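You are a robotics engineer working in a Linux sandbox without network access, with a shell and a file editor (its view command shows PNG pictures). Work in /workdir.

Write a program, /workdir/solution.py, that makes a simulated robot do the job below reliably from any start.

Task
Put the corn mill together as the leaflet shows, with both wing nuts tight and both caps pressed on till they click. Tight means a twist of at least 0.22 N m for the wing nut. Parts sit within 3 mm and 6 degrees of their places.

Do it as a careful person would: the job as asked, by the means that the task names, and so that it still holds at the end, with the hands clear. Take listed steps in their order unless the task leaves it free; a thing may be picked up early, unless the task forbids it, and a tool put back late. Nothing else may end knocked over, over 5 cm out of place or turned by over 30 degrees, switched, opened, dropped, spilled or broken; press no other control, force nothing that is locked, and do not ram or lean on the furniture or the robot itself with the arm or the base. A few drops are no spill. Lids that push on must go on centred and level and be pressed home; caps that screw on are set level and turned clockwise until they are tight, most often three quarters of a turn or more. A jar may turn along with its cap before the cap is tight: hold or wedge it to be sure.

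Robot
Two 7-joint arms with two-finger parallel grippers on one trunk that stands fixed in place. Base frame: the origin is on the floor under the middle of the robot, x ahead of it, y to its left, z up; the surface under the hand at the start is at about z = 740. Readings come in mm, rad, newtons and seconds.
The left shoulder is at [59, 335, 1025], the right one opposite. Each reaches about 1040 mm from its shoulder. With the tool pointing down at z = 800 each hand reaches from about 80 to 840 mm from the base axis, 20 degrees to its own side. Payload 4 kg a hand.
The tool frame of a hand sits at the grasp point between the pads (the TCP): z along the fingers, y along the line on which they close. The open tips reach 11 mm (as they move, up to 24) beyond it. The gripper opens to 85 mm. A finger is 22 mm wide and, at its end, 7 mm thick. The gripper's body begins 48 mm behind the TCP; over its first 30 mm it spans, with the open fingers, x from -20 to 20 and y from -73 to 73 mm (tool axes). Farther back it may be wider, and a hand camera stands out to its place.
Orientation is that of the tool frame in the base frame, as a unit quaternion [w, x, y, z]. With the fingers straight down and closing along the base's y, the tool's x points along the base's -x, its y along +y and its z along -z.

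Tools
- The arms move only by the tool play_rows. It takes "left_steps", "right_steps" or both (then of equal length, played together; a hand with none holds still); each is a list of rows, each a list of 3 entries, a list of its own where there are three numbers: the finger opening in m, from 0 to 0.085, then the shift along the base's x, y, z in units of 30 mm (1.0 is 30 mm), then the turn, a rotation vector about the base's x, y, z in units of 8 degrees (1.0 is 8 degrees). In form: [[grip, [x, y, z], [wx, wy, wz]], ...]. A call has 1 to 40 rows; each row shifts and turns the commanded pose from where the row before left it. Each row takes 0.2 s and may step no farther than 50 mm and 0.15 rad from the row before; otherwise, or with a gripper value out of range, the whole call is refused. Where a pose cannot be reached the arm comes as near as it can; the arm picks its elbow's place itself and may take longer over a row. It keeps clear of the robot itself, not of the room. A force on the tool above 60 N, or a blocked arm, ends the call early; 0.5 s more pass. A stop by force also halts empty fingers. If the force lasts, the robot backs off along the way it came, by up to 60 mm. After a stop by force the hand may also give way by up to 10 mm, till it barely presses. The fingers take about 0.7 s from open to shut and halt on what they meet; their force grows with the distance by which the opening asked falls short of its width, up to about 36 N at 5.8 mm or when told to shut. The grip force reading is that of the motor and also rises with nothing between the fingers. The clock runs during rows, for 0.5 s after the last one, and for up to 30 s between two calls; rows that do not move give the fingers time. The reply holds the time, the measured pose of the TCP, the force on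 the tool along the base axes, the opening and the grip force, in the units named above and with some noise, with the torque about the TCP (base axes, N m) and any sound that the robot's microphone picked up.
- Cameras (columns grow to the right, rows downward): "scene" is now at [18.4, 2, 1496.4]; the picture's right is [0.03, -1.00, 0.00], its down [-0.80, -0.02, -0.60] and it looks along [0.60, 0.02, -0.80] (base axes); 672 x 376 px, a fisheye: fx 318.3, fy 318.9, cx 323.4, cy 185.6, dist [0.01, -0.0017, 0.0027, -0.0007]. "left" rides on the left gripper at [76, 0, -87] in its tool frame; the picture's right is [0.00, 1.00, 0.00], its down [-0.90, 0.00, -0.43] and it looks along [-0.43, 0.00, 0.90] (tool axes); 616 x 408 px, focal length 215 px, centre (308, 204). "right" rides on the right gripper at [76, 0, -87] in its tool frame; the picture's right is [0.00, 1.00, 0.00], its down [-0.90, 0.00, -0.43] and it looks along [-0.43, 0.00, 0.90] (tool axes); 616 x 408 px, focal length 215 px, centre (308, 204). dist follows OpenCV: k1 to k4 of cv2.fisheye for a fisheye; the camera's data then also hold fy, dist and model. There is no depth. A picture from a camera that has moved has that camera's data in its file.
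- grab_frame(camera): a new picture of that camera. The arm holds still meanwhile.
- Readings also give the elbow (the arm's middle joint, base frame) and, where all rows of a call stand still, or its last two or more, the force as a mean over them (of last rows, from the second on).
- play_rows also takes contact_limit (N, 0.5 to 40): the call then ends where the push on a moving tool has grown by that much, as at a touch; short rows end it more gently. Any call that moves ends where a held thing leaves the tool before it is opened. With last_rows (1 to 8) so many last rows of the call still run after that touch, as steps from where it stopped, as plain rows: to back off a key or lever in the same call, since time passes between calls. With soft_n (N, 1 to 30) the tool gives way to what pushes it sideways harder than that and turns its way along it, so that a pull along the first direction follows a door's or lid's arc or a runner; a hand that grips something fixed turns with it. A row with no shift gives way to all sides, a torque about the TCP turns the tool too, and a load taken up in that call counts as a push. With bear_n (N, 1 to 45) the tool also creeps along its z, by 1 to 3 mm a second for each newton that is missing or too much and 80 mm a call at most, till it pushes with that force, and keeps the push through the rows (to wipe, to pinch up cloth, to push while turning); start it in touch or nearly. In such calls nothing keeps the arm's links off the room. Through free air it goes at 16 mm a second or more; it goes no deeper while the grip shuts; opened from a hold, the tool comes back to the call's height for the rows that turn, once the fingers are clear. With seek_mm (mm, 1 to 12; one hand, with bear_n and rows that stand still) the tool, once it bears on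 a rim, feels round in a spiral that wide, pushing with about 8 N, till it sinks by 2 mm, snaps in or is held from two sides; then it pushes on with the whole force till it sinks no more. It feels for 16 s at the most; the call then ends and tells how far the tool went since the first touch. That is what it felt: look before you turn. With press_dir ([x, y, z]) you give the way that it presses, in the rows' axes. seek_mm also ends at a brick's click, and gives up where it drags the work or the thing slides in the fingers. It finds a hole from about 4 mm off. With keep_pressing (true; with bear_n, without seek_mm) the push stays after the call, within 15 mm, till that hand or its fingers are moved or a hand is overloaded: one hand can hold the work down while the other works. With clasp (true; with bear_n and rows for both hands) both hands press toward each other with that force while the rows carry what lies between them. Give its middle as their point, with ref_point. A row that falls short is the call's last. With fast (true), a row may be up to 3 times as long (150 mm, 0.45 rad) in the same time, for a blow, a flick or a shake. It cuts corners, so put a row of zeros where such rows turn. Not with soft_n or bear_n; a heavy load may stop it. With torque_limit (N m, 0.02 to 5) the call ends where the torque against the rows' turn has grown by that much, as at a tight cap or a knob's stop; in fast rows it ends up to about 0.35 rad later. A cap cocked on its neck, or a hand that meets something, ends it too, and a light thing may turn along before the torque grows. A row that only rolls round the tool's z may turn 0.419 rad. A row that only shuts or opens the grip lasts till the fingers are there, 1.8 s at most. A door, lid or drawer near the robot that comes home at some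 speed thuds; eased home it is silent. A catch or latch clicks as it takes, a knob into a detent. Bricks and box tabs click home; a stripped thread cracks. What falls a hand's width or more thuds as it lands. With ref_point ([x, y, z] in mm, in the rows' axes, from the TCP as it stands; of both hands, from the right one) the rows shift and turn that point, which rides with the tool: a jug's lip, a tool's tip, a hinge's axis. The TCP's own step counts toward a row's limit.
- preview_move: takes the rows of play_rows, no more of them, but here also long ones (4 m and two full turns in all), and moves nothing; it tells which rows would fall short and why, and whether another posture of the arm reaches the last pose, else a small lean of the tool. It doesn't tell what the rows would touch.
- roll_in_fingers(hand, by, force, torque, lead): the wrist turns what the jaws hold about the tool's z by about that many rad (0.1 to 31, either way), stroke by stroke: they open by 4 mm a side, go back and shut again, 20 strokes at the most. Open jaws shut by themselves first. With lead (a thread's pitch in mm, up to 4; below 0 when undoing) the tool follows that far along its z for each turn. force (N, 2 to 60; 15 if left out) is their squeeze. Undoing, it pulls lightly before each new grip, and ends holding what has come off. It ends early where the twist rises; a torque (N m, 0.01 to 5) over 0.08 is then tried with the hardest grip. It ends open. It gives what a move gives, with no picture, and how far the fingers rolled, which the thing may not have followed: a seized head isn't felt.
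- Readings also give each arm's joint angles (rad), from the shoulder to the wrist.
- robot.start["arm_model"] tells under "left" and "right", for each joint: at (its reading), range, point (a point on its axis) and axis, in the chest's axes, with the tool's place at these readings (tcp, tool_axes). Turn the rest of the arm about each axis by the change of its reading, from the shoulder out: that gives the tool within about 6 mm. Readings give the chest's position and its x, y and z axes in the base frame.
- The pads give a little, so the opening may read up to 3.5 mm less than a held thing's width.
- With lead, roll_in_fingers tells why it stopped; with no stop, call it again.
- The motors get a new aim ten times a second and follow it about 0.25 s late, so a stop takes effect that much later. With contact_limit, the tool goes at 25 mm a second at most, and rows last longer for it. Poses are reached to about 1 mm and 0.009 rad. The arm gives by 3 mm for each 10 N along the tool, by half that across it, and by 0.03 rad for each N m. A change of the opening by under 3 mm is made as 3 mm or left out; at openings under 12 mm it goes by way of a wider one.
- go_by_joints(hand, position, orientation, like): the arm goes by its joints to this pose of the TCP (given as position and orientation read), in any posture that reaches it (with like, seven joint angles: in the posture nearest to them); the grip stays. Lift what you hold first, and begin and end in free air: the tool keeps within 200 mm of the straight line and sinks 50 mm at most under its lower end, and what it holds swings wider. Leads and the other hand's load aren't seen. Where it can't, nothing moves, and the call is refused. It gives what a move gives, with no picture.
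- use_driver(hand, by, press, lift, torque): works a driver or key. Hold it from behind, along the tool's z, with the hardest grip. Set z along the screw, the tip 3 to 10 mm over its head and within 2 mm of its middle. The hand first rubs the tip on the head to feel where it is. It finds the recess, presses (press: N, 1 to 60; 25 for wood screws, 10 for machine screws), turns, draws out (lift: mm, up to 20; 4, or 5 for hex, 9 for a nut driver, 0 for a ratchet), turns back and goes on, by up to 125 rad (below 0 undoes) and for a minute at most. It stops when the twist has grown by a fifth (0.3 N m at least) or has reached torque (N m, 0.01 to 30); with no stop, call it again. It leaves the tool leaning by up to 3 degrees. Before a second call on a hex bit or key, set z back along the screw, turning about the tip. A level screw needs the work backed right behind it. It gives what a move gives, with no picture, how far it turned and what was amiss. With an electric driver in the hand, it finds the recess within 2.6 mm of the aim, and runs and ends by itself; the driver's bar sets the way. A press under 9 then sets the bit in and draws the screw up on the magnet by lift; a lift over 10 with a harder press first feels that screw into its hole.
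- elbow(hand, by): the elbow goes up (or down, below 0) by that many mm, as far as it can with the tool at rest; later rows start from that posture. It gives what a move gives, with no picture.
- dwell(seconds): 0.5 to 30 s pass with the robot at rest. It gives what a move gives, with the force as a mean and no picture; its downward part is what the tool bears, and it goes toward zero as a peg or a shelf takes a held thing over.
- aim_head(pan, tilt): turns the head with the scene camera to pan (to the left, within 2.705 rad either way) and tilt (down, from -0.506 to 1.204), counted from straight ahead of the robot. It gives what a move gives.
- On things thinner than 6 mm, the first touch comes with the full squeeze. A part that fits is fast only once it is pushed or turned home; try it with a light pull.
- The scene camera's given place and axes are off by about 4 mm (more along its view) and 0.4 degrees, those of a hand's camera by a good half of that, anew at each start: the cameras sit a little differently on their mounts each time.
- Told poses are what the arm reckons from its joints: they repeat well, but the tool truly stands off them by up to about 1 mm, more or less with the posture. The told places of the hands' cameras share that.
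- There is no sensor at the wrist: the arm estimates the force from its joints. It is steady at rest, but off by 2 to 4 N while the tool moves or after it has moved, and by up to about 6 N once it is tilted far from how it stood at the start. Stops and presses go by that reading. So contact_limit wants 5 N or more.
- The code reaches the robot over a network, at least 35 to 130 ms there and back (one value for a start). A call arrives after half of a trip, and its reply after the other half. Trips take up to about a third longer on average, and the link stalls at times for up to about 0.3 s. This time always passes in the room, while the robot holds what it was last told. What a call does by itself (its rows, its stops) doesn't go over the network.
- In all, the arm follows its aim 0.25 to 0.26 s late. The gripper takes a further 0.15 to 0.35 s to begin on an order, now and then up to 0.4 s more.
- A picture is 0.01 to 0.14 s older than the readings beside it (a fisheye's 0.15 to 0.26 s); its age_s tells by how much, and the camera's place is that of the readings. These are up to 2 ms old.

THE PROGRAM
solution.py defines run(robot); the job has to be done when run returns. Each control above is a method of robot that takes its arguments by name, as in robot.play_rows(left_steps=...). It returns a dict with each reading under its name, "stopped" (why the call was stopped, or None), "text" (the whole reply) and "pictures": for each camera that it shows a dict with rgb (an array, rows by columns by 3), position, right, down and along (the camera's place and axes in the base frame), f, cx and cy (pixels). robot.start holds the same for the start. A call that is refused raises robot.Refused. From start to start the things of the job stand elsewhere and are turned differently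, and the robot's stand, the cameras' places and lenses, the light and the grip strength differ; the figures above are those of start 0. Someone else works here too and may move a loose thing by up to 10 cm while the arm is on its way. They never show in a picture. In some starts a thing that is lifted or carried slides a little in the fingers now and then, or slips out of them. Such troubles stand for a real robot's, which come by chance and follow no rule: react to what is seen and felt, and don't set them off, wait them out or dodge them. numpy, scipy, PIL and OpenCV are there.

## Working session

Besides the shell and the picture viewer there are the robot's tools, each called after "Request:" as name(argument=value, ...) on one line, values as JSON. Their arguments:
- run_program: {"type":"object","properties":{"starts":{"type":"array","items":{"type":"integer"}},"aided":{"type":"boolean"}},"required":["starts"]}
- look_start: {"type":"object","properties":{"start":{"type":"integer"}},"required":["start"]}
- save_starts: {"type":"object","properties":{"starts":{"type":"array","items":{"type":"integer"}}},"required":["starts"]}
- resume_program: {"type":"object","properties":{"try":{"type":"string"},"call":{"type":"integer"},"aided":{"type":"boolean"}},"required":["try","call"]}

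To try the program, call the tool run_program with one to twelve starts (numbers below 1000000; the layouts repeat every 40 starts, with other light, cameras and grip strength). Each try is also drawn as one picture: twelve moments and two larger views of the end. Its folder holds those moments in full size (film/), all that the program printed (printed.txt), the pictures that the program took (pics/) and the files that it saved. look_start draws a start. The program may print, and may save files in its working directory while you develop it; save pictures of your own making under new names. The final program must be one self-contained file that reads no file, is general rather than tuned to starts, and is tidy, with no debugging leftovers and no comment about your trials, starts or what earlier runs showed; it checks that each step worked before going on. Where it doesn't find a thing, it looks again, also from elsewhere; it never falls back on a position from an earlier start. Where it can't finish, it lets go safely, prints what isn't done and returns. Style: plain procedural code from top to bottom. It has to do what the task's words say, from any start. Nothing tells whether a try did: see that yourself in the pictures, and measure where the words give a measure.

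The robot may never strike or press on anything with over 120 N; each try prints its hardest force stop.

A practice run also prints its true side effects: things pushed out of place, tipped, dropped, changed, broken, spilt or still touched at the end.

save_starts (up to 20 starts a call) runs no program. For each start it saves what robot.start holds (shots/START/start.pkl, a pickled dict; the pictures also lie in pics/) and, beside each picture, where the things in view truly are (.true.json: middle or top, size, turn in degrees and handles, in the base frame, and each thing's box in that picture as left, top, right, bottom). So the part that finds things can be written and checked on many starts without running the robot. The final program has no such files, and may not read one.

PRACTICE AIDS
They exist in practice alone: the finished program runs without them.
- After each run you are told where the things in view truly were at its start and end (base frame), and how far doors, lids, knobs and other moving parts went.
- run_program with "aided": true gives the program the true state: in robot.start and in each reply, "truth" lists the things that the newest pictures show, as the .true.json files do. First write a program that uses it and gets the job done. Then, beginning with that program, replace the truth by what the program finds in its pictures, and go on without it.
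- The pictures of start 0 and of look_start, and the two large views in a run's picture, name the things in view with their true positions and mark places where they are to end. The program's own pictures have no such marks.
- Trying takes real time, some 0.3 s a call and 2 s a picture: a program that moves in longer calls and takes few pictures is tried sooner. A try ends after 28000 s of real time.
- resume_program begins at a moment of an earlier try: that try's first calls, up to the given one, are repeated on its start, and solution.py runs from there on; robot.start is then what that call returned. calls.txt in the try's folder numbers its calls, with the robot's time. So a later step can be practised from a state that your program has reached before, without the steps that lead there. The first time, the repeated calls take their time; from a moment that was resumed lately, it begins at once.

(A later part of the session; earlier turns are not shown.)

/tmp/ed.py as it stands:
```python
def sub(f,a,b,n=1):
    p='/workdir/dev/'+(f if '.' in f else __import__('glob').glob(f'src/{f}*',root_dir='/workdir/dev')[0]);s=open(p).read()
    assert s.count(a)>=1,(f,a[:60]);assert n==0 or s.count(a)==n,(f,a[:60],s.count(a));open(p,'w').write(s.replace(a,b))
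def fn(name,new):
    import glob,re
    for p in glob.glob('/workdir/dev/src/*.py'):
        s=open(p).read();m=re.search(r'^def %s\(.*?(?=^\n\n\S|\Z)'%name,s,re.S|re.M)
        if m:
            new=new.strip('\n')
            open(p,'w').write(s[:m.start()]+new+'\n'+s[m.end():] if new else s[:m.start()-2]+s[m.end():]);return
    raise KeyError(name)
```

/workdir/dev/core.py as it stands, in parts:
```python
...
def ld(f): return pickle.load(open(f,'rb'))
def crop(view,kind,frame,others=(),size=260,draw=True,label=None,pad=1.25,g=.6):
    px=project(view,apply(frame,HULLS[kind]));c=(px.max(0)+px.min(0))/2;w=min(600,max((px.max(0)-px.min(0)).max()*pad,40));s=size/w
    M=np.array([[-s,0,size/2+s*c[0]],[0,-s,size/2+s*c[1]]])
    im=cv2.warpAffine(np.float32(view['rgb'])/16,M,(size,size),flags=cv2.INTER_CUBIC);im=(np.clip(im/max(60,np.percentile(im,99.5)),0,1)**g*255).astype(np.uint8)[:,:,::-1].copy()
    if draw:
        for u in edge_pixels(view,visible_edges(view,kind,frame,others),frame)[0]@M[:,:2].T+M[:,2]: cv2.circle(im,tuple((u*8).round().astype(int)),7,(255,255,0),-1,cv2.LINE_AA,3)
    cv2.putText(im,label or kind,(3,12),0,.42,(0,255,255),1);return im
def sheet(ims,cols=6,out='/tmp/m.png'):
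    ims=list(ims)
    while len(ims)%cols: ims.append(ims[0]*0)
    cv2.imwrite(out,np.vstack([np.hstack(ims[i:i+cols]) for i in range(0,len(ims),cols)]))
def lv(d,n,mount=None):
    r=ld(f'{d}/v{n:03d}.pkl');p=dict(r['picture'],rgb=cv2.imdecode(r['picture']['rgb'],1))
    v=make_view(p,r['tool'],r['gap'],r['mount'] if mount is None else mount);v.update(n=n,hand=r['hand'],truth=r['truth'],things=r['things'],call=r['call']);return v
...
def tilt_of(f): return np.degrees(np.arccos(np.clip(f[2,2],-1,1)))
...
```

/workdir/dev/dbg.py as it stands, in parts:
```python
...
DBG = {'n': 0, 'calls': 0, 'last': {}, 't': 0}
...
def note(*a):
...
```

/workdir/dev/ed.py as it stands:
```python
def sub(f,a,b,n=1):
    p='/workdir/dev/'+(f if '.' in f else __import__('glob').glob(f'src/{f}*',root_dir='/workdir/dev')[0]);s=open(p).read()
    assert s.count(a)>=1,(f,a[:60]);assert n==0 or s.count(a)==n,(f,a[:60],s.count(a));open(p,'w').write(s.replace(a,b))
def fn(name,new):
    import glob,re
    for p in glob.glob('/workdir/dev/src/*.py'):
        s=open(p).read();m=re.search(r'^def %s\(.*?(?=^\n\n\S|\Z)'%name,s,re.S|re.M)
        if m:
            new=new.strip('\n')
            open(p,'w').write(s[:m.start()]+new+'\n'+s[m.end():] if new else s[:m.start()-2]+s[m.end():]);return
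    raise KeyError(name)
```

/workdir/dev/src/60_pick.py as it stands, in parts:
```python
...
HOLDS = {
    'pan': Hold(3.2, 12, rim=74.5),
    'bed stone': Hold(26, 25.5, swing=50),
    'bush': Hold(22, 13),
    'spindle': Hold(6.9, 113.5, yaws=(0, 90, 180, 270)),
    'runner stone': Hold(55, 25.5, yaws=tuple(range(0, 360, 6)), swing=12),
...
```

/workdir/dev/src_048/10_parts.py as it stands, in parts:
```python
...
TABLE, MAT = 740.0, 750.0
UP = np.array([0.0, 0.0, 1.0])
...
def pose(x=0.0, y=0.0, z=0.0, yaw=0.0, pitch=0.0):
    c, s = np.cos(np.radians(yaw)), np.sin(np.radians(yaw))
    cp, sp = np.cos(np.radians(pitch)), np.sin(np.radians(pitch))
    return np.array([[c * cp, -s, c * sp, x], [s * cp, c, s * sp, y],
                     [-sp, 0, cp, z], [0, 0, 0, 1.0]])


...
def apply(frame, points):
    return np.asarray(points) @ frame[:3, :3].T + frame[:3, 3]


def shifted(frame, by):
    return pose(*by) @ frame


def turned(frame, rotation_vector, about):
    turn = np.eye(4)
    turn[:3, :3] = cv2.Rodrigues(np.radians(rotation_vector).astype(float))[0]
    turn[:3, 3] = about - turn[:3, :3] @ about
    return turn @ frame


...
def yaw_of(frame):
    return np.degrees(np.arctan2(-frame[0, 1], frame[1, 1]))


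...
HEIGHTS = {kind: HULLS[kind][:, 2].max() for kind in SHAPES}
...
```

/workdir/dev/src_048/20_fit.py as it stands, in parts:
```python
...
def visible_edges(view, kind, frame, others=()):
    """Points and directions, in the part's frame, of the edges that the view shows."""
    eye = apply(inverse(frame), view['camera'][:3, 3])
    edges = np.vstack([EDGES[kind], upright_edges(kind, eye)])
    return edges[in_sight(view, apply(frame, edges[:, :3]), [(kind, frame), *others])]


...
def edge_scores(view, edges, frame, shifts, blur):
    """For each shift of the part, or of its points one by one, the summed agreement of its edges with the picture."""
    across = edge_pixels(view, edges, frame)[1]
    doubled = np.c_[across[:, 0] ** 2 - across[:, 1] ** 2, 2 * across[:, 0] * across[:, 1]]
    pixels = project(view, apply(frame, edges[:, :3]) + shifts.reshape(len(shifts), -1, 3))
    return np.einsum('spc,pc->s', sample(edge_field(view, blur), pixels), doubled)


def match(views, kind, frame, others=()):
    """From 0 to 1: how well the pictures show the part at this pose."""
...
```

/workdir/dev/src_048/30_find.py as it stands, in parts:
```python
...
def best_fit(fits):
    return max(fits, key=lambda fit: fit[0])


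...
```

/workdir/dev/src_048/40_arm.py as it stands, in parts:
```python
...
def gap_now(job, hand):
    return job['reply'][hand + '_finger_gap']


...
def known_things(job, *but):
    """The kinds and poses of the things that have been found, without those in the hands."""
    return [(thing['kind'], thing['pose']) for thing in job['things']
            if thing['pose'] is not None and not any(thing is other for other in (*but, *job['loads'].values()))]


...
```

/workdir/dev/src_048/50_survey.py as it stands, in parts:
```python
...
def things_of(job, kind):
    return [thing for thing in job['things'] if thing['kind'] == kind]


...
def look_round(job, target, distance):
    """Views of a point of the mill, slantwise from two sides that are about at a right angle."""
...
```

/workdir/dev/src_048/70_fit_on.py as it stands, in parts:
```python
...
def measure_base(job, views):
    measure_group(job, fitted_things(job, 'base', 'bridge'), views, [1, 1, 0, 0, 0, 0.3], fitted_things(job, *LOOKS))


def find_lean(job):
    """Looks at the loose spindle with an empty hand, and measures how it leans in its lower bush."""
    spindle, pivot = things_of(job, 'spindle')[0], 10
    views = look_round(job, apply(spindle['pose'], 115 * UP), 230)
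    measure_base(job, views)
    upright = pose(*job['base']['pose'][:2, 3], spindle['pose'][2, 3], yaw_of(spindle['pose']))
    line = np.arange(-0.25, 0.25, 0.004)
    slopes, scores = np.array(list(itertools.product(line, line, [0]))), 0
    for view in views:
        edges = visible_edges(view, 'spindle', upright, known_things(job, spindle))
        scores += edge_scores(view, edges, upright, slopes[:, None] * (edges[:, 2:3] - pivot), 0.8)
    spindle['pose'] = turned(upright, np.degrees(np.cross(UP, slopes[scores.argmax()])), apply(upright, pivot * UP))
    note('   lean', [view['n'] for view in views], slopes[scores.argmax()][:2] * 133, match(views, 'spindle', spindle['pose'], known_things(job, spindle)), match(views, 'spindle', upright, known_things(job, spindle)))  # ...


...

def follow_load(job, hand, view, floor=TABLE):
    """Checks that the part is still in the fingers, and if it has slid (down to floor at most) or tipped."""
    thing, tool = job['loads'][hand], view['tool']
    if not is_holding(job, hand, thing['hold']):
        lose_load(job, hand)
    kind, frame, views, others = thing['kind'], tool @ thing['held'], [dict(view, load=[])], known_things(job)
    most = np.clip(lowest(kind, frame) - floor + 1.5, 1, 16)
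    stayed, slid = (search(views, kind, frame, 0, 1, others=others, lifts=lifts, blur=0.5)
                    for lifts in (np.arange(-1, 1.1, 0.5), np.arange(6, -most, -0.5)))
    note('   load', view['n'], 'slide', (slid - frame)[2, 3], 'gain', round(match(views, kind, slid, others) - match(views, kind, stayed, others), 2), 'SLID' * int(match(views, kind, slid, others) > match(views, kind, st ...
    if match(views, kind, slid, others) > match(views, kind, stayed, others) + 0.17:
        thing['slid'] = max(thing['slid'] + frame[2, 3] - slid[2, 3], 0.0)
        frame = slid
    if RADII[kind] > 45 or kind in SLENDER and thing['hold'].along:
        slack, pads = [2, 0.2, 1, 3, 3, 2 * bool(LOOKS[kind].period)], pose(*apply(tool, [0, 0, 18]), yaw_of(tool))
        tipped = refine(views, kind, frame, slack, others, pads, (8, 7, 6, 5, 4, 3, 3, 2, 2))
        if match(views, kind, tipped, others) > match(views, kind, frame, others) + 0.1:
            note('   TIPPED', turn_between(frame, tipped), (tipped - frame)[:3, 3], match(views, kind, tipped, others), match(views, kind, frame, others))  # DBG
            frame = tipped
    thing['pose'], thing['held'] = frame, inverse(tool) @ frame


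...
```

View /tmp/m.png

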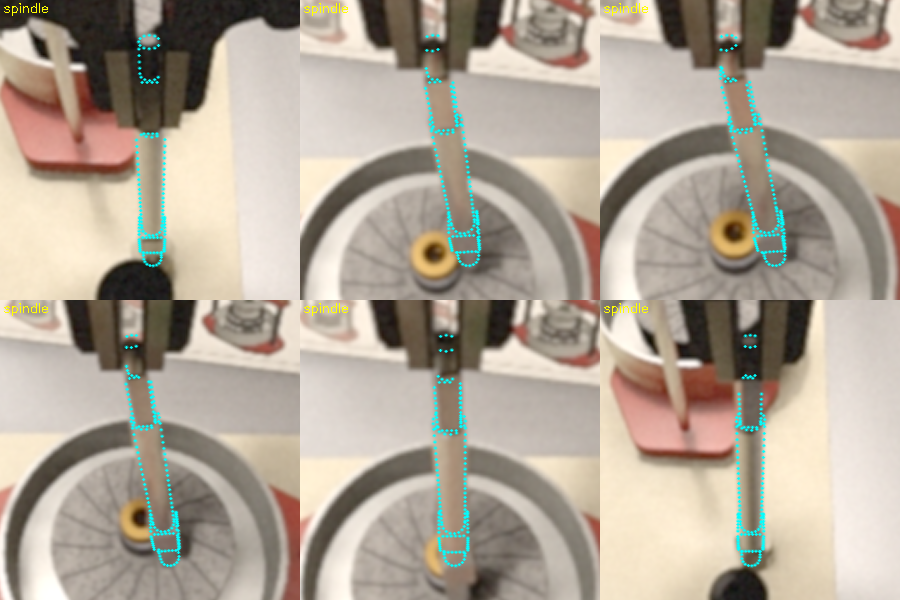

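```bash
cd /workdir/dev; cat > a_.py <<'E'
from ed import *
sub('70', '''def follow_load(job, hand, view, floor=TABLE):''', '''def hanging_pose(views, frame, others):
    """The pose of a spindle that has slid from frame till only its tip is in the fingers."""
    trials = [best_lean(views, shifted(frame, -slide * UP), HEIGHTS['spindle'] - 4, others, np.arange(-0.15, 0.15, 0.01))
              for slide in range(20, 28, 2)]
    return best_fit([(match(views, 'spindle', trial, others), trial) for trial in trials])[1]


def follow_load(job, hand, view, floor=TABLE):''')
sub('70', '''def find_lean(job):''', '''def best_lean(views, upright, pivot, others, line):
    """The pose of a spindle that leans about a height on it, by the slopes out of line that fit best."""
    slopes, scores = np.array(list(itertools.product(line, line, [0]))), 0
    for view in views:
        edges = visible_edges(view, 'spindle', upright, others)
        scores += edge_scores(view, edges, upright, slopes[:, None] * (edges[:, 2:3] - pivot), 0.8)
    return turned(upright, np.degrees(np.cross(UP, slopes[scores.argmax()])), apply(upright, pivot * UP))


def find_lean(job):''')
fn('find_lean', '''def find_lean(job):
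    """Looks at the loose spindle with an empty hand, and measures how it leans in its lower bush."""
    spindle = things_of(job, 'spindle')[0]
    views = look_round(job, apply(spindle['pose'], 115 * UP), 230)
    measure_base(job, views)
    upright = pose(*job['base']['pose'][:2, 3], spindle['pose'][2, 3], yaw_of(spindle['pose']))
    spindle['pose'] = best_lean(views, upright, 10, known_things(job, spindle), np.arange(-0.25, 0.25, 0.004))
    note('   lean', [view['n'] for view in views], spindle['pose'][:2, 2] * 133, match(views, 'spindle', spindle['pose'], known_things(job, spindle)), match(views, 'spindle', upright, known_things(job, spindle)))  # DBG
''')
sub('70', '''    if match(views, kind, slid, others) > match(views, kind, stayed, others) + 0.17:
        thing['slid']''', '''    hangs = thing['hold'] == HOLDS['spindle'] and gap_now(job, hand) < 6.4 and thing['slid'] < 17
    if hangs:
        slid = hanging_pose(views, shifted(frame, thing['slid'] * UP), others)
    if match(views, kind, slid, others) > match(views, kind, stayed, others) + (0.08 if hangs else 0.17):
        thing['slid']''')
E
python3 a_.py; grep -n "def is_holding" -A12 src/*.py; grep -n "'slid'" src/*.py | cut -c1-160; X='plan \|sight' W=170 ./sl 048_start161 '== step 18' 70
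```

```text
src/60_pick.py:242:def is_holding(job, hand, hold):
src/60_pick.py-243-    return hold.width - hold.give < gap_now(job, hand) < hold.width + 3
src/60_pick.py-244-
src/60_pick.py-245-
src/60_pick.py-246-def approach(job, thing, grasp, hover):
src/60_pick.py-247-    """Brings the hand over a part, looking at it on the way; tells if it rests as was planned for."""
src/60_pick.py-248-    kind, hand, planned, views = thing['kind'], grasp.hand, thing['pose'], []
src/60_pick.py-249-    offset = 75 + HEIGHTS[kind] / 2 * (not is_lying(planned))
src/60_pick.py-250-    for _ in range(2):
src/60_pick.py-251-        tool = grasp_pose(kind, thing['pose'], grasp, hover)
src/60_pick.py-252-        goal = tool if views else side_look(job, hand, tool, grasp.gap, (offset, -offset))
src/60_pick.py-253-        if not travel(job, hand, goal, grasp.gap) and (views or not travel(job, hand, tool, grasp.gap)):
src/60_pick.py-254-            thing['misses'].append(yaw_of(tool))
src/60_pick.py:285:    thing.update({'hold': hold, 'held': inverse(tool_now(job, hand)) @ frame, 'taken from': frame, 'slid': 0.0})
src/60_pick.py:358:    descend(job, hand, shifted(goal @ inverse(thing['held']), -(1.5 + thing['slid']) * UP))
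src/70_fit_on.py:174:    hangs = thing['hold'] == HOLDS['spindle'] and gap_now(job, hand) < 6.4 and thing['slid'] < 17
src/70_fit_on.py:176:        slid = hanging_pose(views, shifted(frame, thing['slid'] * UP), others)
src/70_fit_on.py:178:        thing['slid'] = max(thing['slid'] + frame[2, 3] - slid[2, 3], 0.0)
src/70_fit_on.py:242:    least = step.seat - job['loads'][hand]['slid'] - (3.5 if step.kind == 'blue cap' else 7)
src/70_fit_on.py:253:    least = end - (9 if step.on == 'crank' else 5) - job['loads'][hand]['slid']
== step 18 blue cap call 645 t 1301
    #657 1329 r cont=9 [ 584.3 -343.8 768.1] yaw 174.1 F [-0.5 -0.2 0.4] Tz 0.02 gap 34.5 | 
   gripped blue cap 181 14.8 moved [-0.58 0.1 0. ] held [-4.02 -0.02 30.38] 0.26
== step 18h blue cap call 660 t 1332
   load 183 slide 1.5 gain 0.01 
    #666 1342 r cont=9 [ 504.9 -86.4 1004. ] yaw -172.2 F [-1.5 -3.9 3.4] Tz 0.04 gap 14.8 | STOP16 force
   lower 226 -> 224.8 [ 1.06 -1.87]
   load 184 slide 1.5 gain 0.01 
   home 185 0.8542
    #674 1350 r cont=8 [ 496.7 -86.4 1012.8] yaw -172.3 F [-0.5 -3.1 6.4] Tz -0.01 gap 0 | 
    #675 1352 r bear=10 [ 496.5 -87.4 1011.5] yaw -172.4 F [-0.4 -3.8 8.7] Tz 0.05 gap 0 | heard: pop
   pressed 10 [ 0.76 -1.97 -3.17]
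    #676 1354 r bear=15 [ 497.2 -88. 1009.9] yaw -172.4 F [-2. -5.8 14.2] Tz 0.17 gap 0 | heard: snap
   pressed 15 [ 1.46 -2.57 -4.77]
    #681 1364 r cont=8 [505. 6.2 972.9] yaw -172.1 F [-1.5 -1.6 0.9] Tz -0.04 gap 0 | STOP9 force
    #682 1366 r bear=10 [505.5 6.7 972.6] yaw -172.1 F [-1.8 -1.6 9.9] Tz -0.01 gap 0 | 
   pressed 10 [ 1.1 1.37 -0.08]
    #683 1367 r bear=15 [505.9 7. 972.5] yaw -172.1 F [-3.1 -2. 15.4] Tz 0 gap 0 | 
   pressed 15 [ 1.5 1.67 -0.18]
    #684 1369 r bear=20 [505.9 7.1 972.4] yaw -172.0 F [-2.8 -1.5 19.4] Tz 0.04 gap 0 | 
   pressed 20 [ 1.5 1.77 -0.28]
    #685 1371 r bear=25 [506.2 7.8 972.4] yaw -172.0 F [-3.1 -1.9 23.8] Tz 0.07 gap 0 | 
   pressed 25 [ 1.8 2.47 -0.28]
    #686 1373 r bear=30 [506.3 8.1 972.3] yaw -172.0 F [-4.5 -2.6 29.6] Tz 0.06 gap 0 | 
   pressed 30 [ 1.9 2.77 -0.38]
    #687 1374 r bear=35 [506.3 8.2 972.3] yaw -172.0 F [-5.5 -2.6 34.1] Tz 0.06 gap 0 | 
   pressed 35 [ 1.9 2.87 -0.38]
TROUBLE the blue cap does not click 186
== step 18 blue cap call 690 t 1379
   last part [187, 188, 189] 0.8328 <494.9 -88.0 971.0 yaw -95.0 tilt 0.7>
    #700 1399 r cont=8 [ 496.5 -86.7 1011.8] yaw 120.1 F [-1.6 -2.9 5.9] Tz -0.03 gap 0 | 
    #701 1401 r bear=10 [ 496.8 -87.7 1010.3] yaw 120.0 F [-1.3 -5. 10.8] Tz -0.06 gap 0 | 
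   pressed 10 [ 1.06 -2.27 -4.37]
    #702 1402 r bear=15 [ 497.4 -87.4 1009.4] yaw 120.0 F [-2.1 -6.2 15.7] Tz -0.06 gap 0 | 
   pressed 15 [ 1.66 -1.97 -5.27]
    #703 1404 r bear=20 [ 497.4 -87.1 1008.9] yaw 119.9 F [-1.4 -4.9 19.1] Tz -0.06 gap 0 | 
   pressed 20 [ 1.66 -1.67 -5.77]
    #704 1406 r bear=25 [ 498.1 -87.9 1008.3] yaw 119.7 F [-2.1 -5.8 24.6] Tz -0.03 gap 0 | heard: snap
   pressed 25 [ 2.36 -2.47 -6.37]
    #709 1416 r cont=8 [505.3 5.5 972.9] yaw 127.3 F [0.5 0.1 1.3] Tz 0.17 gap 0 | STOP10 force
    #710 1418 r bear=10 [505.4 6.3 972.6] yaw 127.3 F [0.8 0.4 9.7] Tz 0.08 gap 0 | 
   pressed 10 [ 1. 0.97 -0.08]
    #711 1419 r bear=15 [506.4 6.5 972.5] yaw 127.4 F [-0.5 0. 14.5] Tz 0.05 gap 0 | 
   pressed 15 [ 2. 1.17 -0.18]
    #712 1421 r bear=20 [506.5 7.2 972.3] yaw 127.3 F [-1.5 -0.4 19.2] Tz 0.03 gap 0 | 
   pressed 20 [ 2.1 1.87 -0.38]
    #713 1423 r bear=25 [506.7 7.3 972.2] yaw 127.4 F [-2.7 -0.2 24.8] Tz 0.03 gap 0 | 
   pressed 25 [ 2.3 1.97 -0.48]
    #714 1425 r bear=30 [506.9 7.6 972.1] yaw 127.4 F [-4.4 -1.2 31.3] Tz 0.01 gap 0 | 
   pressed 30 [ 2.5 2.27 -0.58]
    #715 1426 r bear=35 [506.8 7.8 972.3] yaw 127.4 F [-3.4 -1.1 34.2] Tz 0.05 gap 0 | 
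   pressed 35 [ 2.4 2.47 -0.38]
   swing -1.448
    #724 1444 r cont=8 [507.2 51.7 971.1] yaw -134.8 F [-0.5 -0.6 1.4] Tz 0.03 gap 0 | STOP9 force
    #725 1446 r bear=10 [507.8 54. 970.3] yaw -134.8 F [-2. 2. 9.2] Tz -0.03 gap 0 | 
   pressed 10 [ 0.3 2.68 -0.99]
   swing -1.389
```

```bash
cd /workdir/dev; X='plan \|sight\|pressed' W=150 ./sl 048_start163 '== step 18' 50
```

```text
== step 18 blue cap call 650 t 1425
    #662 1464 r cont=9 [ 773.2 -236.6 768. ] yaw -38.1 F [ 1.5 -0.2 1.7] Tz -0.1 gap 34.4 | 
   gripped blue cap 179 14.8 moved [1.12 0. 0.34] held [ 2.57 1.05 15.6 ] 0.22
   load 180 slide -3.5 gain 0.13 
    #669 1478 r cont=9 [ 504. -101.6 772.6] yaw -90.0 F [-0.3 -1.3 0.4] Tz 0.07 gap 14.8 | STOP11 force
   seek blue cap [505.36 -80.93 750. ] [182, 183, 184] (0.9434 <504.5 -50.5 750.0 yaw 0.0>)
      closer [185, 186, 187] 0.7838 <504.1 -50.7 750.0 yaw 0.0> 0.7838 <504.1 -50.7 750.0 yaw 0.0>
    #696 1542 r cont=9 [503.5 -51.4 778.6] yaw 120.7 F [0.1 0.8 1. ] Tz 0.14 gap 34.4 | 
   missed blue cap 18.1 [-0.79 0.54 0.07] 190
    #710 1568 r cont=9 [510.6 -51.2 774.7] yaw -174.9 F [ 0.6 -0.4 0.8] Tz 0.15 gap 34.4 | 
   gripped blue cap 195 15.9 moved [-0.3 -0.02 0.17] held [-15.55 -0.58 14.59] 0.27
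   load 196 slide 2 gain 0.01 
    #716 1579 r cont=9 [482.4 57. 776.6] yaw 90.2 F [-0.1 -0.6 3.8] Tz 0.05 gap 15.9 | 
    #730 1611 r cont=9 [484.9 57. 778.8] yaw 135.7 F [-0.1 -0.1 0.4] Tz 0.04 gap 34.8 | 
   missed blue cap 19.2 [0.34 0.23 0.27] 201
    #740 1625 r cont=9 [483.6 56.6 778.1] yaw -179.2 F [-0.3 -0.2 1.1] Tz 0.14 gap 34.8 | 
   gripped blue cap 204 14.8 moved [-0.05 0.02 0. ] held [-5.24 -0.41 27.61] 0.36
== step 18h blue cap call 743 t 1628
   load 206 slide 0.5 gain 0 
    #749 1637 r cont=9 [ 646.5 -30.3 1009.7] yaw -163.8 F [0.4 0.3 2. ] Tz -0.16 gap 14.8 | STOP12 force
   lower 226 -> 231.6 [ 0.82 -1.42]
    #750 1640 r cont=9 [ 646.5 -29.9 1009.4] yaw -163.8 F [0.4 0.6 0.1] Tz -0.09 gap 14.8 | STOP10 force
   lower 226 -> 231.3 [ 0.53 -0.94]
   load 207 slide -1 gain 0 
    #754 1644 r cont=9 [ 646.7 -28.3 1009. ] yaw -163.3 F [ 0.4 -0.2 2.6] Tz -0.16 gap 14.8 | STOP10 force
   lower 226 -> 230.9 [0.61 0.67]
    #755 1647 r cont=9 [ 647.4 -28.1 1009.1] yaw -163.8 F [-0.5 -0.6 2.2] Tz -0.07 gap 14.8 | STOP10 force
   lower 226 -> 231 [1.52 0.99]
    #758 1652 r cont=9 [ 646.2 -28.3 1009.1] yaw -163.5 F [0. 0.2 1.6] Tz -0.08 gap 14.8 | STOP11 force
   lower 226 -> 231 [0.23 0.64]
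    #759 1654 r cont=9 [ 647.1 -28.1 1009.1] yaw -163.5 F [-0.1 -0.6 2. ] Tz -0.07 gap 14.8 | STOP10 force
   lower 226 -> 231 [1.13 0.84]
    #762 1658 r cont=9 [ 644.9 -27.2 1008.8] yaw -163.6 F [1.4 0.9 1.4] Tz -0.04 gap 14.8 | STOP10 force
   lower 226 -> 230.7 [-0.85 1.78]
    #763 1661 r cont=9 [ 644.9 -26. 1006.2] yaw -163.6 F [0.4 1.5 2.5] Tz -0.1 gap 14.8 | STOP11 force
   lower 226 -> 228.1 [-1.1 3.12]
    #765 1664 r  [ 644.9 -27.7 1031.4] yaw -163.6 F [ 0.1 0.2 -1.5] Tz -0.2 gap 26.3 | heard: thud
   home 208 0.1285
   home 209 0.07868
   home 210 0.15
TROUBLE the blue cap is not on its seat 211
== step 18 blue cap call 771 t 1668
   seek blue cap [643.78 -29.95 750. ] [214, 215, 216] (0.9586 <525.2 -16.1 750.0 yaw 0.0>) (0.01581 <647.0 -24.7 1000.0 yaw -89.5>)
      closer [217, 218, 219] 0.854 <525.1 -15.6 750.0 yaw 0.0> 0.854 <525.1 -15.6 750.0 yaw 0.0>
    #797 1730 r cont=9 [526.9 -14.7 777.9] yaw 1.0 F [-0.1 0.4 1.5] Tz 0.05 gap 34 | 
   gripped blue cap 222 14.8 moved [ 0.7 0.92 -0. ] held [ 5.55 0.4 27.96] 0.48
== step 18h blue cap call 800 t 1733
   load 224 slide 0.5 gain 0 
    #806 1742 r cont=9 [ 645.9 -29.8 1010.1] yaw 1.4 F [1.1 0.1 2.1] Tz -0.08 gap 14.8 | STOP11 force
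   lower 226 -> 231.6 [ 0.82 -0.36]
```

```bash
cd /workdir/dev; X='plan \|sight\|pressed' W=140 ./sl 048_start166 '== step 4' 48 | grep -v "load "; echo; X='plan \|sight\|pressed' W=140 ./sl 048_start171 '== step 4' 48 | grep -v "load "
```

```text
== step 4 runner stone call 137 t 260.1
   lean [49, 50] [ 1.33 -0.27] 0.291 0.265
    #147 277.7 l cont=9 [286.3 399.9 798.3] yaw -163.2 F [ 0. -0.5 1.9] Tz 0.2 gap 75.1 | 
   gripped runner stone 53 54.9 moved [-0.22 -0.36 -0. ] held [20.56 -0.21 44.01] 0.63
== step 4h runner stone call 150 t 281.7
   TIPPED [ 4.67 -8.22 2.86] [4.01 2.49 0.23] 0.6752 0.3498
    #155 300.1 l cont=9 [493.8 92. 875.4] yaw 18.3 F [-0.1 0.8 -3.5] Tz 0.06 gap 54.3 | 
    #156 303.6 l cont=9 [494.4 92.3 852.5] yaw 18.3 F [-0.7 -0.9 -2.3] Tz 0.02 gap 54.3 | STOP14 force
   lower 48 -> 53.5 [0.45 0.05]
    #157 305.5 l cont=9 [494.2 92.2 852.5] yaw 18.8 F [-1.1 -1.2 -1.5] Tz -0.07 gap 54.3 | STOP6 force
   lower 48 -> 53.5 [ 0.07 -0.15]
    #159 307.8 l bear=8 torq=0.3 [494.2 92.1 852.4] yaw 30.6 F [-0.5 0.9 2.6] Tz -0.15 gap 54.3 | 
    #160 311.3 l bear=8 torq=0.3 [494.3 92.3 852.4] yaw 6.8 F [1.7 0.5 3.5] Tz -0.2 gap 54.3 | 
    #161 313.1 l bear=8 torq=0.3 [494.3 92.2 852.4] yaw 18.9 F [0.7 0.2 3.5] Tz -0.03 gap 54.3 | 
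    #162 329.9 l bear=10 seek=4 [496.2 90.9 852.2] yaw 16.3 F [1.1 4.7 4. ] Tz -0.23 gap 54.3 | the left tool went since the first touch: [1
   sought 53.2 [ 2.27 -1.06]
    #163 331.9 l cont=9 [495.2 91. 852.3] yaw 18.3 F [-1.1 0.2 -2.4] Tz -0.05 gap 54.3 | STOP7 force
   lower 48 -> 53.3 [ 1.26 -1.35]
    #165 334.7 l bear=8 torq=0.3 [496.3 90.9 852.4] yaw 30.2 F [-1.4 2.4 4.3] Tz -0.11 gap 54.3 | 
    #166 337.7 l bear=8 torq=0.3 [496.1 91.1 852.4] yaw 6.7 F [-0.2 0.6 4. ] Tz -0.11 gap 54.3 | 
    #167 339.6 l bear=8 torq=0.3 [495.9 90.9 852.4] yaw 17.9 F [-0.6 1.6 3.6] Tz -0.1 gap 54.3 | 
    #168 356.4 l bear=10 seek=4 [493.9 90.3 852.1] yaw 20.6 F [-0.2 2.1 4.6] Tz 0.01 gap 54.1 | the left tool went since the first touch: [-
   sought 53.1 [-0.04 -1.67]
    #169 358.3 l cont=9 [494.7 90.8 852.3] yaw 18.1 F [-1.3 0.2 -1.1] Tz -0.06 gap 54.1 | STOP7 force
   lower 48 -> 53.3 [ 0.82 -1.92]
   TIPPED [-0.02 -0.58 -0.13] [-1.02 0.08 0.21] 0.622 0.5142
    #171 363.1 l bear=8 torq=0.3 [494.7 90.3 852.3] yaw 54.0 F [-1.5 1.6 3.6] Tz -0.15 gap 54.1 | 
    #172 372.2 l bear=8 torq=0.3 [494.5 90.8 852.2] yaw -17.9 F [-0.8 0.6 3. ] Tz -0.11 gap 54.1 | 
    #173 376.6 l bear=8 torq=0.3 [494.4 90.7 852.3] yaw 18.2 F [-1. 0.9 3.8] Tz -0.04 gap 54.1 | 
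    #174 393.5 l bear=10 seek=4 [496.5 90.5 852.3] yaw 20.2 F [0. 1.5 1.3] Tz -0.06 gap 54.1 | the left tool went since the first touch: [2.
   sought 53.5 [ 1.71 -1.94]
TROUBLE the runner stone does not go down 58
    #180 412.1 l cont=9 [282. 398.2 799.1] yaw -165.7 F [ 0.9 0.5 -0.8] Tz 0.13 gap 54.1 | STOP13 force
== step 4 runner stone call 182 t 415
   lean [60, 61] [ 1.86 -1.86] 0.3233 0.1979
    #192 434.3 l cont=9 [284.6 400.1 798. ] yaw -162.8 F [ 0.7 -0.7 1.8] Tz 0.16 gap 75.1 | 
   gripped runner stone 64 54.9 moved [-0.4 -0.19 0. ] held [20.72 0.04 43.58] 0.62
== step 4h runner stone call 195 t 438.2
    #200 456.4 l cont=9 [491.5 90. 875.1] yaw 20.9 F [-1.2 0.3 -2.4] Tz -0.02 gap 54.9 | 
    #201 460.9 l cont=9 [492.1 89.9 845.4] yaw 20.9 F [-1.6 0.9 -1.5] Tz -0.29 gap 54.9 | STOP18 force
   lower 48 -> 47.3 [ 0.79 -0.03]

== step 4 runner stone call 131 t 244
   lean [41, 42] [ 1.86 -0.8 ] 0.3246 0.2618
    #141 261.4 l cont=9 [332.5 587.6 797.9] yaw -165.1 F [ 0.7 -1.2 2.1] Tz -0.18 gap 75.2 | 
   gripped runner stone 45 54.7 moved [-0.13 -0.24 0. ] held [20.78 -0.05 43.55] 0.59
== step 4h runner stone call 144 t 265.2
   TIPPED [ 4.12 -8.32 2.79] [ 5.16 2.85 -1.2 ] 0.6196 0.302
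    #149 283.3 l cont=9 [554.3 189.3 878. ] yaw 21.8 F [-0.9 -1. -3.8] Tz 0.17 gap 54 | 
    #150 287 l cont=9 [554. 188.2 852.7] yaw 21.8 F [-0.7 -0.7 -1.9] Tz 0.17 gap 54 | STOP15 force
   lower 48 -> 52.5 [ 0.25 -0.78]
    #151 289 l cont=9 [554.4 189. 852.7] yaw 22.3 F [-0.7 -0.6 -2.2] Tz 0.1 gap 54 | STOP7 force
   lower 48 -> 52.5 [0.7 0.37]
    #153 291.2 l bear=8 torq=0.3 [554.4 188.3 852.6] yaw 34.0 F [-0.7 -0.4 3.5] Tz 0.1 gap 54 | 
    #154 294.2 l bear=8 torq=0.3 [554.7 189.1 852.6] yaw 10.5 F [-1.3 -1.2 4.6] Tz 0.03 gap 54 | 
    #155 296 l bear=8 torq=0.3 [554.4 188.5 852.7] yaw 22.1 F [0.7 0. 2.5] Tz 0.03 gap 54 | 
    #156 312.8 l bear=10 seek=4 [554.7 186. 852.7] yaw 25.7 F [2.8 5.6 2.4] Tz 0.09 gap 54 | the left tool went since the first touch: [0.2,
   sought 52.5 [ 0.92 -1.84]
    #157 314.7 l cont=9 [554.5 187.2 852.6] yaw 21.7 F [ 0.5 -0.3 -1.7] Tz 0.08 gap 54 | STOP7 force
   lower 48 -> 52.4 [ 0.81 -1.56]
    #159 316.9 l bear=8 torq=0.3 [555.4 187.1 852.7] yaw 33.7 F [-0.7 -0.4 3.4] Tz 0.2 gap 54 | 
    #160 320.3 l bear=8 torq=0.3 [555. 187.4 852.7] yaw 9.9 F [0.1 0.2 3.3] Tz 0.12 gap 54 | 
    #161 322.1 l bear=8 torq=0.3 [555.6 187.4 852.7] yaw 21.4 F [-0.4 0.4 2.8] Tz 0.05 gap 54 | 
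    #162 338.9 l bear=10 seek=4 [554.1 186.6 852.6] yaw 25.3 F [0.1 0.3 2.6] Tz 0.06 gap 54 | the left tool went since the first touch: [-1.
   sought 52.4 [ 0.33 -1.82]
    #163 341.1 l cont=9 [555. 187.6 852.6] yaw 21.7 F [-0.5 -1.2 -2.2] Tz 0.13 gap 54 | STOP8 force
   lower 48 -> 52.4 [ 1.43 -1.24]
    #165 345.7 l bear=8 torq=0.3 [555.2 186.9 852.6] yaw 57.2 F [-2.3 1.2 3.6] Tz -0.08 gap 54 | 
    #167 354.9 l bear=8 torq=0.3 [555.6 188.8 852.7] yaw -14.3 F [-1.8 -0.8 6.3] Tz 0.08 gap 54 | 
    #168 359.1 l bear=8 torq=0.3 [555.6 188. 852.4] yaw 21.4 F [-1. 0.6 4.4] Tz 0.08 gap 54 | 
    #169 375.9 l bear=10 seek=4 [554.6 187.2 852.5] yaw 22.7 F [0.2 0.4 4.7] Tz 0.32 gap 54 | the left tool went since the first touch: [-1.
   sought 52.3 [ 1.35 -1.49]
TROUBLE the runner stone does not go down 50
    #175 393.5 l cont=9 [330.3 587.7 800.4] yaw -167.9 F [ 0.7 -2.1 -0.3] Tz 0.06 gap 54 | 
== step 4 runner stone call 177 t 396.2
   lean [52, 53] [ 0.27 -1.33] 0.2944 0.2624
    #187 415.4 l cont=9 [332.9 588.3 797.8] yaw -165.4 F [ 0.4 -1.1 2.2] Tz -0.2 gap 75.2 | 
   gripped runner stone 56 54.4 moved [-0.14 -0.53 0. ] held [21.16 0.17 43.22] 0.59
== step 4h runner stone call 190 t 419.2
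   TIPPED [ 4.15 -7.21 3.19] [ 4.29 2.28 -0.67] 0.6185 0.3463
    #195 437.2 l cont=9 [554.2 189.3 876.9] yaw 21.4 F [-0.6 -0.5 -4. ] Tz 0.09 gap 54 | 
    #196 440.5 l cont=9 [554.5 188.8 853.2] yaw 21.3 F [ 0.2 0. -1.9] Tz 0.01 gap 54 | STOP14 force
   lower 48 -> 53.9 [0.33 0.13]
    #197 442.3 l cont=9 [554.5 189. 853. ] yaw 21.5 F [-0.9 -0.6 -1.6] Tz 0.06 gap 54 | STOP6 force
```

```bash
cd /workdir/dev; X='plan \|sight\|pressed' W=140 ./sl 048_start171 '== step 4h runner stone call 190' 40 | grep -v "bear=8" | head -32; grep -h "TIPPED" /workdir/runs/04[5-8]*/log.txt | cut -c1-100 | awk '{print}' | head -50; grep -h "plan.*runner" /workdir/runs/048_start171/log.txt | head -3 | cut -c1-300
```

```text
== step 4h runner stone call 190 t 419.2
   load 57 slide -1 gain 0 
   TIPPED [ 4.15 -7.21 3.19] [ 4.29 2.28 -0.67] 0.6185 0.3463
    #195 437.2 l cont=9 [554.2 189.3 876.9] yaw 21.4 F [-0.6 -0.5 -4. ] Tz 0.09 gap 54 | 
    #196 440.5 l cont=9 [554.5 188.8 853.2] yaw 21.3 F [ 0.2 0. -1.9] Tz 0.01 gap 54 | STOP14 force
   lower 48 -> 53.9 [0.33 0.13]
    #197 442.3 l cont=9 [554.5 189. 853. ] yaw 21.5 F [-0.9 -0.6 -1.6] Tz 0.06 gap 54 | STOP6 force
   lower 48 -> 53.7 [ 0.24 -0.23]
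   load 58 slide -6.5 gain 0.41 SLID
   true [-0.24 0.23] -0.573
   home 59 0.916
== step 5 worm call 202 t 447.1
   lean [60, 61] [-1.33 -0.8 ] 0.3292 0.2872
    #213 469.1 l cont=9 [444.9 153.8 783.9] yaw -129.1 F [-0.3 -1.1 1.7] Tz 0.1 gap 41.8 | 
   gripped worm 64 21.6 moved [ 0.07 -0.02 0. ] held [-12.65 -0.02 31.95] 0.75
== step 5h worm call 216 t 473
   load 65 slide -1.5 gain -0 
    #220 485.3 l cont=9 [552.4 184.9 872.2] yaw -127.8 F [ 0.4 -0.5 1.2] Tz 0.18 gap 21.6 | 
    #221 487.3 l cont=9 [552.4 184.5 872.1] yaw -127.8 F [ 0.3 -0.8 1. ] Tz 0.11 gap 21.6 | STOP5 force
   lower 88 -> 88.1 [-0.04 -1.11]
   load 66 slide -1.5 gain 0 
   true [0.04 1.11] 0
   home 67 1.362
== step 6 hopper call 226 t 491.3
    #232 501.3 l cont=9 [380.6 318.3 821.1] yaw -99.2 F [-0.5 -1.3 1.2] Tz 0.02 gap 24.8 | 
   gripped hopper 70 5.8 moved [ 0.17 0.3 -0.08] held [-27.9 -50.29 65.75] 0.47
== step 6h hopper call 235 t 504.6
   load 71 slide 4.5 gain 0.05 
   TIPPED [ 1.67 2.14 -0.02] [-2.17 0.94 2.76] 0.6574 0.4382
    #239 517.8 l cont=9 [589.3 151.8 898.9] yaw -127.9 F [-0.2 0.1 1.3] Tz -0.04 gap 5.8 | 
    #240 520.4 l cont=9 [590.3 151.7 893. ] yaw -127.9 F [0.1 0.1 9. ] Tz 0.04 gap 5.8 | 
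   lower 72 -> 72.1 [ 1.23 -0.49]
   TIPPED [-1.74 -1.03 -0. ] [ 0.31 -0.3 -0.84] 0.6108 0.4764
   TIPPED [ 3.07 -5.06 2.39] [ 5.5 2.99 -3.22] 0.4023 0.1268
   TIPPED [-0.35 -1.61 0.73] [-1.24 -1.09 -0.3 ] 0.56 0.2924
   TIPPED [ 0.32 0.99 -0.01] [-1.07 -0.25 1.44] 0.7268 0.5551
   TIPPED [ 1.62 1.23 -0. ] [-0.07 0.83 -0.57] 0.6516 0.5076
   TIPPED [-0.59 2.74 0.01] [-2.15 0.82 2.03] 0.6335 0.3372
   TIPPED [-0.23 1.9 0.01] [-1.47 0.41 2.6 ] 0.8113 0.3927
   TIPPED [1.51 2.04 0. ] [-0.85 -0.81 1.17] 0.7469 0.5801
   TIPPED [-1.11 -2.52 -0. ] [ 0.95 -2.69 2.66] 0.5495 0.3006
   TIPPED [-0.15 -0.59 -0. ] [ 0.46 -0.49 1.21] 0.7832 0.6072
   TIPPED [ 0.08 -0.12 -0.07] [ 0.35 0.24 -1.68] 0.7372 0.6234
   TIPPED [1.49 1.19 0.01] [-1.52 -1.47 1.8 ] 0.7104 0.5466
   TIPPED [ 0.38 -0.23 0. ] [-0.51 -0.54 1.36] 0.7036 0.5234
   TIPPED [-1.81 -2.02 0.01] [ 0.62 -2.29 1.68] 0.5805 0.3131
   TIPPED [ 0.85 -0.09 -0. ] [-0.06 -0.05 -2.62] 0.7851 0.6801
   TIPPED [-1.43 -1.28 0. ] [ 0.23 -1.43 -1.15] 0.6063 0.4347
   TIPPED [ 3.56 -4.3 2.81] [ 3.79 2.63 -0.57] 0.4012 0.2044
   TIPPED [-0.02 -2.67 0.21] [-0.38 -0.65 -0.21] 0.5263 0.3596
   TIPPED [ 0.07 -1.55 0. ] [-0.05 -0.6 1. ] 0.5864 0.3181
   TIPPED [ 2.44 -0.57 -0. ] [-0.08 1.63 -1.41] 0.643 0.4327
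   TIPPED [ 4.11 -7.88 1.92] [ 5.3 2.6 -0.55] 0.6337 0.3247
   TIPPED [ 1.19 2.27 -0. ] [-1.97 1.63 2.53] 0.7579 0.4981
   TIPPED [ 1.51 0.3 -0. ] [ 0.72 1.78 -0.7 ] 0.759 0.4043
   TIPPED [ 3.74 -5.87 4.01] [ 5.7 2.61 -0.64] 0.4394 0.2603
   TIPPED [-0.11 -6.4 -1.02] [ 1.3 -0.12 0.72] 0.585 0.3718
   TIPPED [-1.72 2.83 -0.11] [-1.98 -0.75 0.34] 0.6043 0.4438
   TIPPED [-0.7 -1.5 -0. ] [1.25 0.68 0.39] 0.5924 0.3477
   TIPPED [-0.61 -0.37 -0. ] [ 0.12 -0.84 1.4 ] 0.72 0.4446
   TIPPED [ 2.26 1.3 -0.01] [-0.58 0.5 -1.77] 0.62 0.3904
   TIPPED [ 1.13 2.52 -0. ] [-2.32 1.17 1.31] 0.6533 0.4989
   TIPPED [ 2.21 0.81 -0. ] [-0.02 0.59 -1.35] 0.5714 0.4267
   TIPPED [ 1.53 -0.03 0. ] [-0.06 0.29 -0.29] 0.7352 0.6155
   TIPPED [ 2.35 1.55 -0. ] [-2. 1.3 2.11] 0.6173 0.2922
   TIPPED [-0.98 -2.12 -0.01] [0.78 1.22 2.1 ] 0.7409 0.5914
   TIPPED [1.72 1.12 0. ] [-0.89 2.08 0.87] 0.7187 0.5152
   TIPPED [2.71 1.37 0. ] [-0.96 2.27 -0.18] 0.7083 0.5848
   TIPPED [ 0.36 2.81 -0.02] [-0.98 0.2 3.71] 0.8261 0.6217
   TIPPED [ 0.31 0.16 -0. ] [-0.17 -0.09 1.64] 0.7809 0.6269
   TIPPED [ 0.86 -1.93 0.01] [1.59 0.29 0.24] 0.548 0.4065
   TIPPED [ 0.24 -0.67 0. ] [ 0.43 -0.12 1.13] 0.6441 0.5345
   TIPPED [1.6 0.83 0.01] [ 0.49 1.74 -0.88] 0.5811 0.3139
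   TIPPED [-1.65 -4.42 -2.43] [ 2.58 -0.33 -0.44] 0.4796 0.3171
   TIPPED [-0.5 -1.77 -0.01] [ 1.56 -1.4 2.67] 0.7193 0.5172
   TIPPED [2.2 0.95 0. ] [ 0.01 1.04 -1.82] 0.5525 0.3695
   TIPPED [ 1.5 -0.15 0. ] [0.01 0.59 0.03] 0.7692 0.6167
   TIPPED [ 2.31 -4.1 -1.34] [ 4.71 2.54 -1.09] 0.3627 0.2174
   TIPPED [-0.61 0.33 2. ] [-1.53 -1.59 1.55] 0.5376 0.3941
   TIPPED [ 0.89 -2.02 0.02] [1.86 1.6 2.66] 0.7976 0.511
   TIPPED [ 0.63 -0.7 0.01] [0.82 0.36 0.73] 0.7669 0.6204
   TIPPED [ 1.12 -1.21 0. ] [ 0.6 -0.13 1.42] 0.67 0.4439
   plan runner stone 8.252 (left 55 198 30 0 75) <555.3 189.5 798.0 yaw -173.4 tilt 0.0>
   plan runner stone 8.173 (left 55 198 30 0 75) <555.3 189.4 798.0 yaw -173.4 tilt 0.0>
```

```bash
cd /workdir/dev; cat > a_.py <<'E'
from core import *
ims=[]
for d,ns in (('/workdir/runs/048_start166',(54,55,65,66)),('/workdir/runs/048_start171',(46,47,57,58))):
  for n in ns:
    v=lv(d,n)
    t=[t for t in ld(f'{d}/v{n+1:03d}.pkl')['things'] if t['kind']=='runner stone'][0]
    f=v['tool']@t['held']; print(n,f[:3,3],tilt_of(f),tilt_of(v['tool']))
    ims.append(crop(v,'runner stone',f,size=380,pad=1.3))
sheet(ims,4)
E
python3 a_.py
```

```text
54 [500.31  94.48 961.74] 9.613902826071604 149.93469018752654
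55 [495.08  91.77 803.53] 0.1250592284783428 159.53612218044327
65 [496.06  88.61 961.88] 0.3143910073743904 150.21383349054295
66 [495.87  91.66 797.32] 0.46567622080087107 149.6350718431325
46 [562.54 191.1  960.29] 9.135053797433072 150.1194013823083
47 [556.03 189.71 802.5 ] 0.2042168804703187 159.05450988356924
57 [559.74 189.68 961.31] 7.998295721619069 150.18761137106426
58 [555.67 189.   797.18] 0.1244026413114036 158.2096245436879
```

View /tmp/m.png

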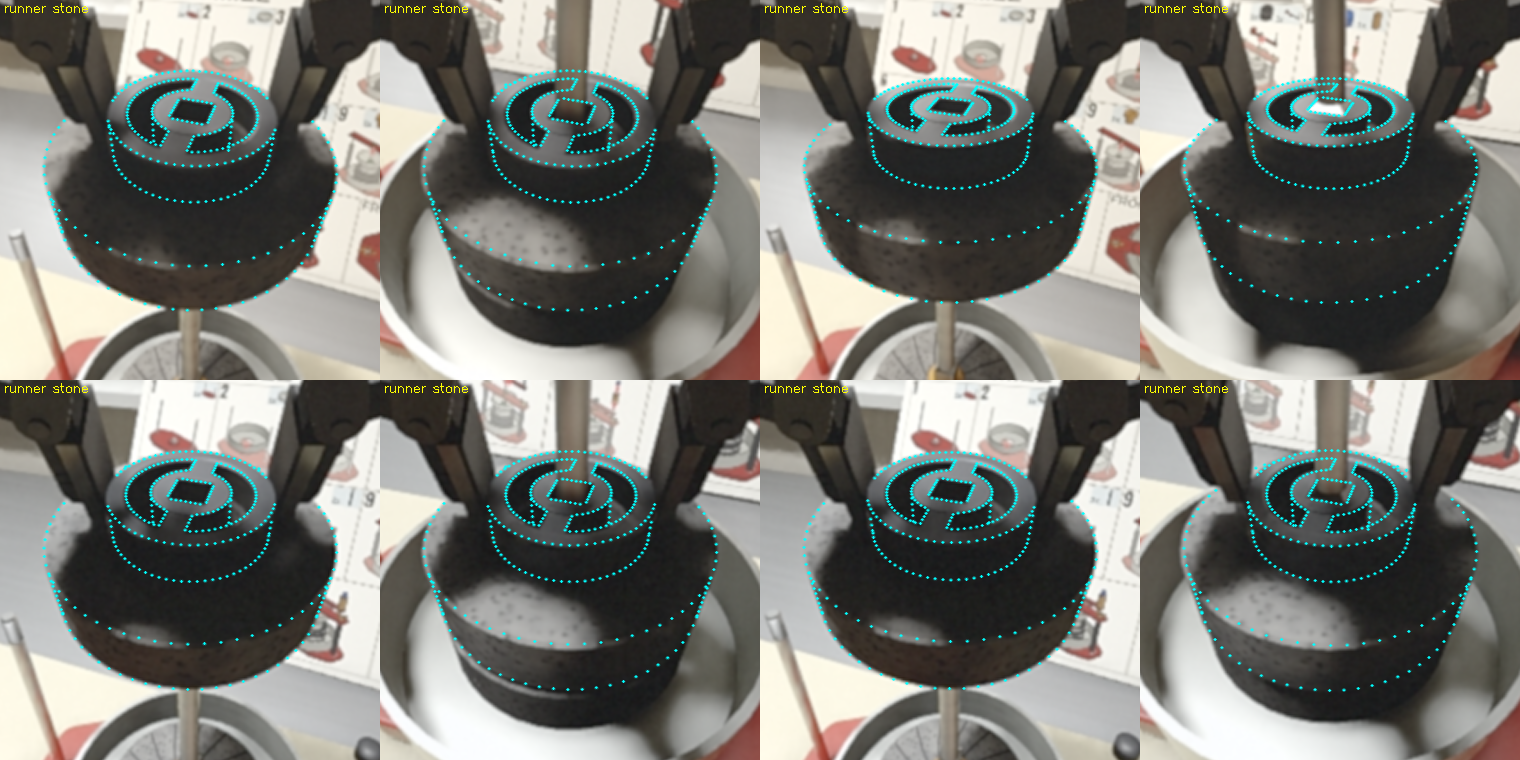

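```bash
cd /workdir/dev; for d in /workdir/runs/0[2-4]*; do [ -f $d/log.txt ] && awk '/^== step/{on=($3=="4h")} on && /lower 48/{printf "%s ", $4} END{print ""}' $d/log.txt | sed "s|^|$(basename $d) |"; done | awk 'NF>1{m=0; for(i=2;i<=NF;i++) if($i>51) m=1; if(m) print}' | cut -c1-120; grep -n "'runner stone'" -A4 src/10_parts.py | head -20; grep -n "def seat_cost" -A22 src/60_pick.py; grep -n "def let_go" -A16 src/60_pick.py
```

```text
021_start2 54 53.9 
021_start4 52.6 52.8 51.8 
035_start94 125.6 124.2 58.5 
045_start20 53 53 48.7 
045_start21 57.7 48 
048_start160 58.5 57.9 46.2 
048_start166 53.5 53.5 53.3 53.3 47.3 
048_start171 52.5 52.5 52.4 52.4 53.9 53.7 
134:    'runner stone': [rod(49.9, 0, 23.5), rod(27.3, 23.5, 38), hole(rod(21.2, -1, 39)),
135-                     rod(13.2, 24, 38), block(44, 8, 24, 38), hole(block(12.8, 12.8, -1, 39))],
136-    'worm': [rod(9.6, 0, 30), hole(rod(5.3, -1, 31))],
137-    'hopper': [rod(52, 44, 60), rod(32, 14, 44, top=51.5), rod(32, 0, 14), hole(rod(49, 44, 61)),
138-               hole(rod(29, 14, 44.01, top=49)), hole(rod(29, -1, 14.01))],
160:def seat_cost(job, hand, hold, tool, seat, lift, cloud):
161-    """Like pose_cost, with room to turn the part to and fro on its seat."""
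162-    tools = [turned(tool, turn * UP, seat[:3, 3]) for turn in {-hold.swing, 0, hold.swing}]
163-    return max(pose_cost(job, hand, tool, lift, [hold.width, hold.width + 12], cloud) for tool in tools)
164-
165-
166-def cheapest(plans):
167-    return min(plans, key=lambda plan: plan[0])
168-
169-
170-def plan_grasp(job, thing, seat, spins, lift):
171-    """The cost, grasp and end pose of the easiest way to bring a part down from lift over seat, at one of the spins."""
172-    kind, frame = thing['kind'], thing['pose']
173-    hold = holds_of(kind, frame)[0]
174-    here, there = (surroundings(job, thing, place[:3, 3], floor_of(kind, place, hold) + max(hold.low - 1, 1)
175-                                - 5 * is_raised(kind, place)) for place in (frame, seat))
176-    if kind == 'crank':
177-        x, _, z = HULLS[kind].T
178-        here = np.vstack([here, apply(frame, HULLS[kind][(z > 25 * (not hold.x)) & (abs(x - hold.x) > 17)])])
179-    ends = [(turned(seat, spin * UP, middle_of(kind, seat)), cost) for spin, cost in spins.items()]
180-    best, placing = (np.inf, None, None), {}
181-    for picking, grasp in grasps_of(job, thing):
182-        if picking >= best[0]:
345:def let_go(job, hand, back):
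346-    """Opens the fingers a little and draws the hand straight up by back."""
347-    thing, job['loads'][hand] = job['loads'][hand], None
348-    set_grip(job, hand, thing['hold'].width + 12)
349-    rise(job, hand, back)
350-
351-
352-def set_down(job, hand, goal):
353-    """Sets the held part down at a pose on the mat."""
354-    thing = job['loads'][hand]
355-    if not travel(job, hand, shifted(goal @ inverse(thing['held']), 40 * UP)):
356-        raise Trouble(f"the {thing['kind']} cannot be set down")
357-    follow_load(job, hand, photograph(job, hand))
358-    descend(job, hand, shifted(goal @ inverse(thing['held']), -(1.5 + thing['slid']) * UP))
359-    if thing['kind'] not in SMALL and thing['pose'][2, 3] > goal[2, 3] + 3:
360-        bear(job, hand, 8, seek_mm=4)
361-    let_go(job, hand, 50)
```

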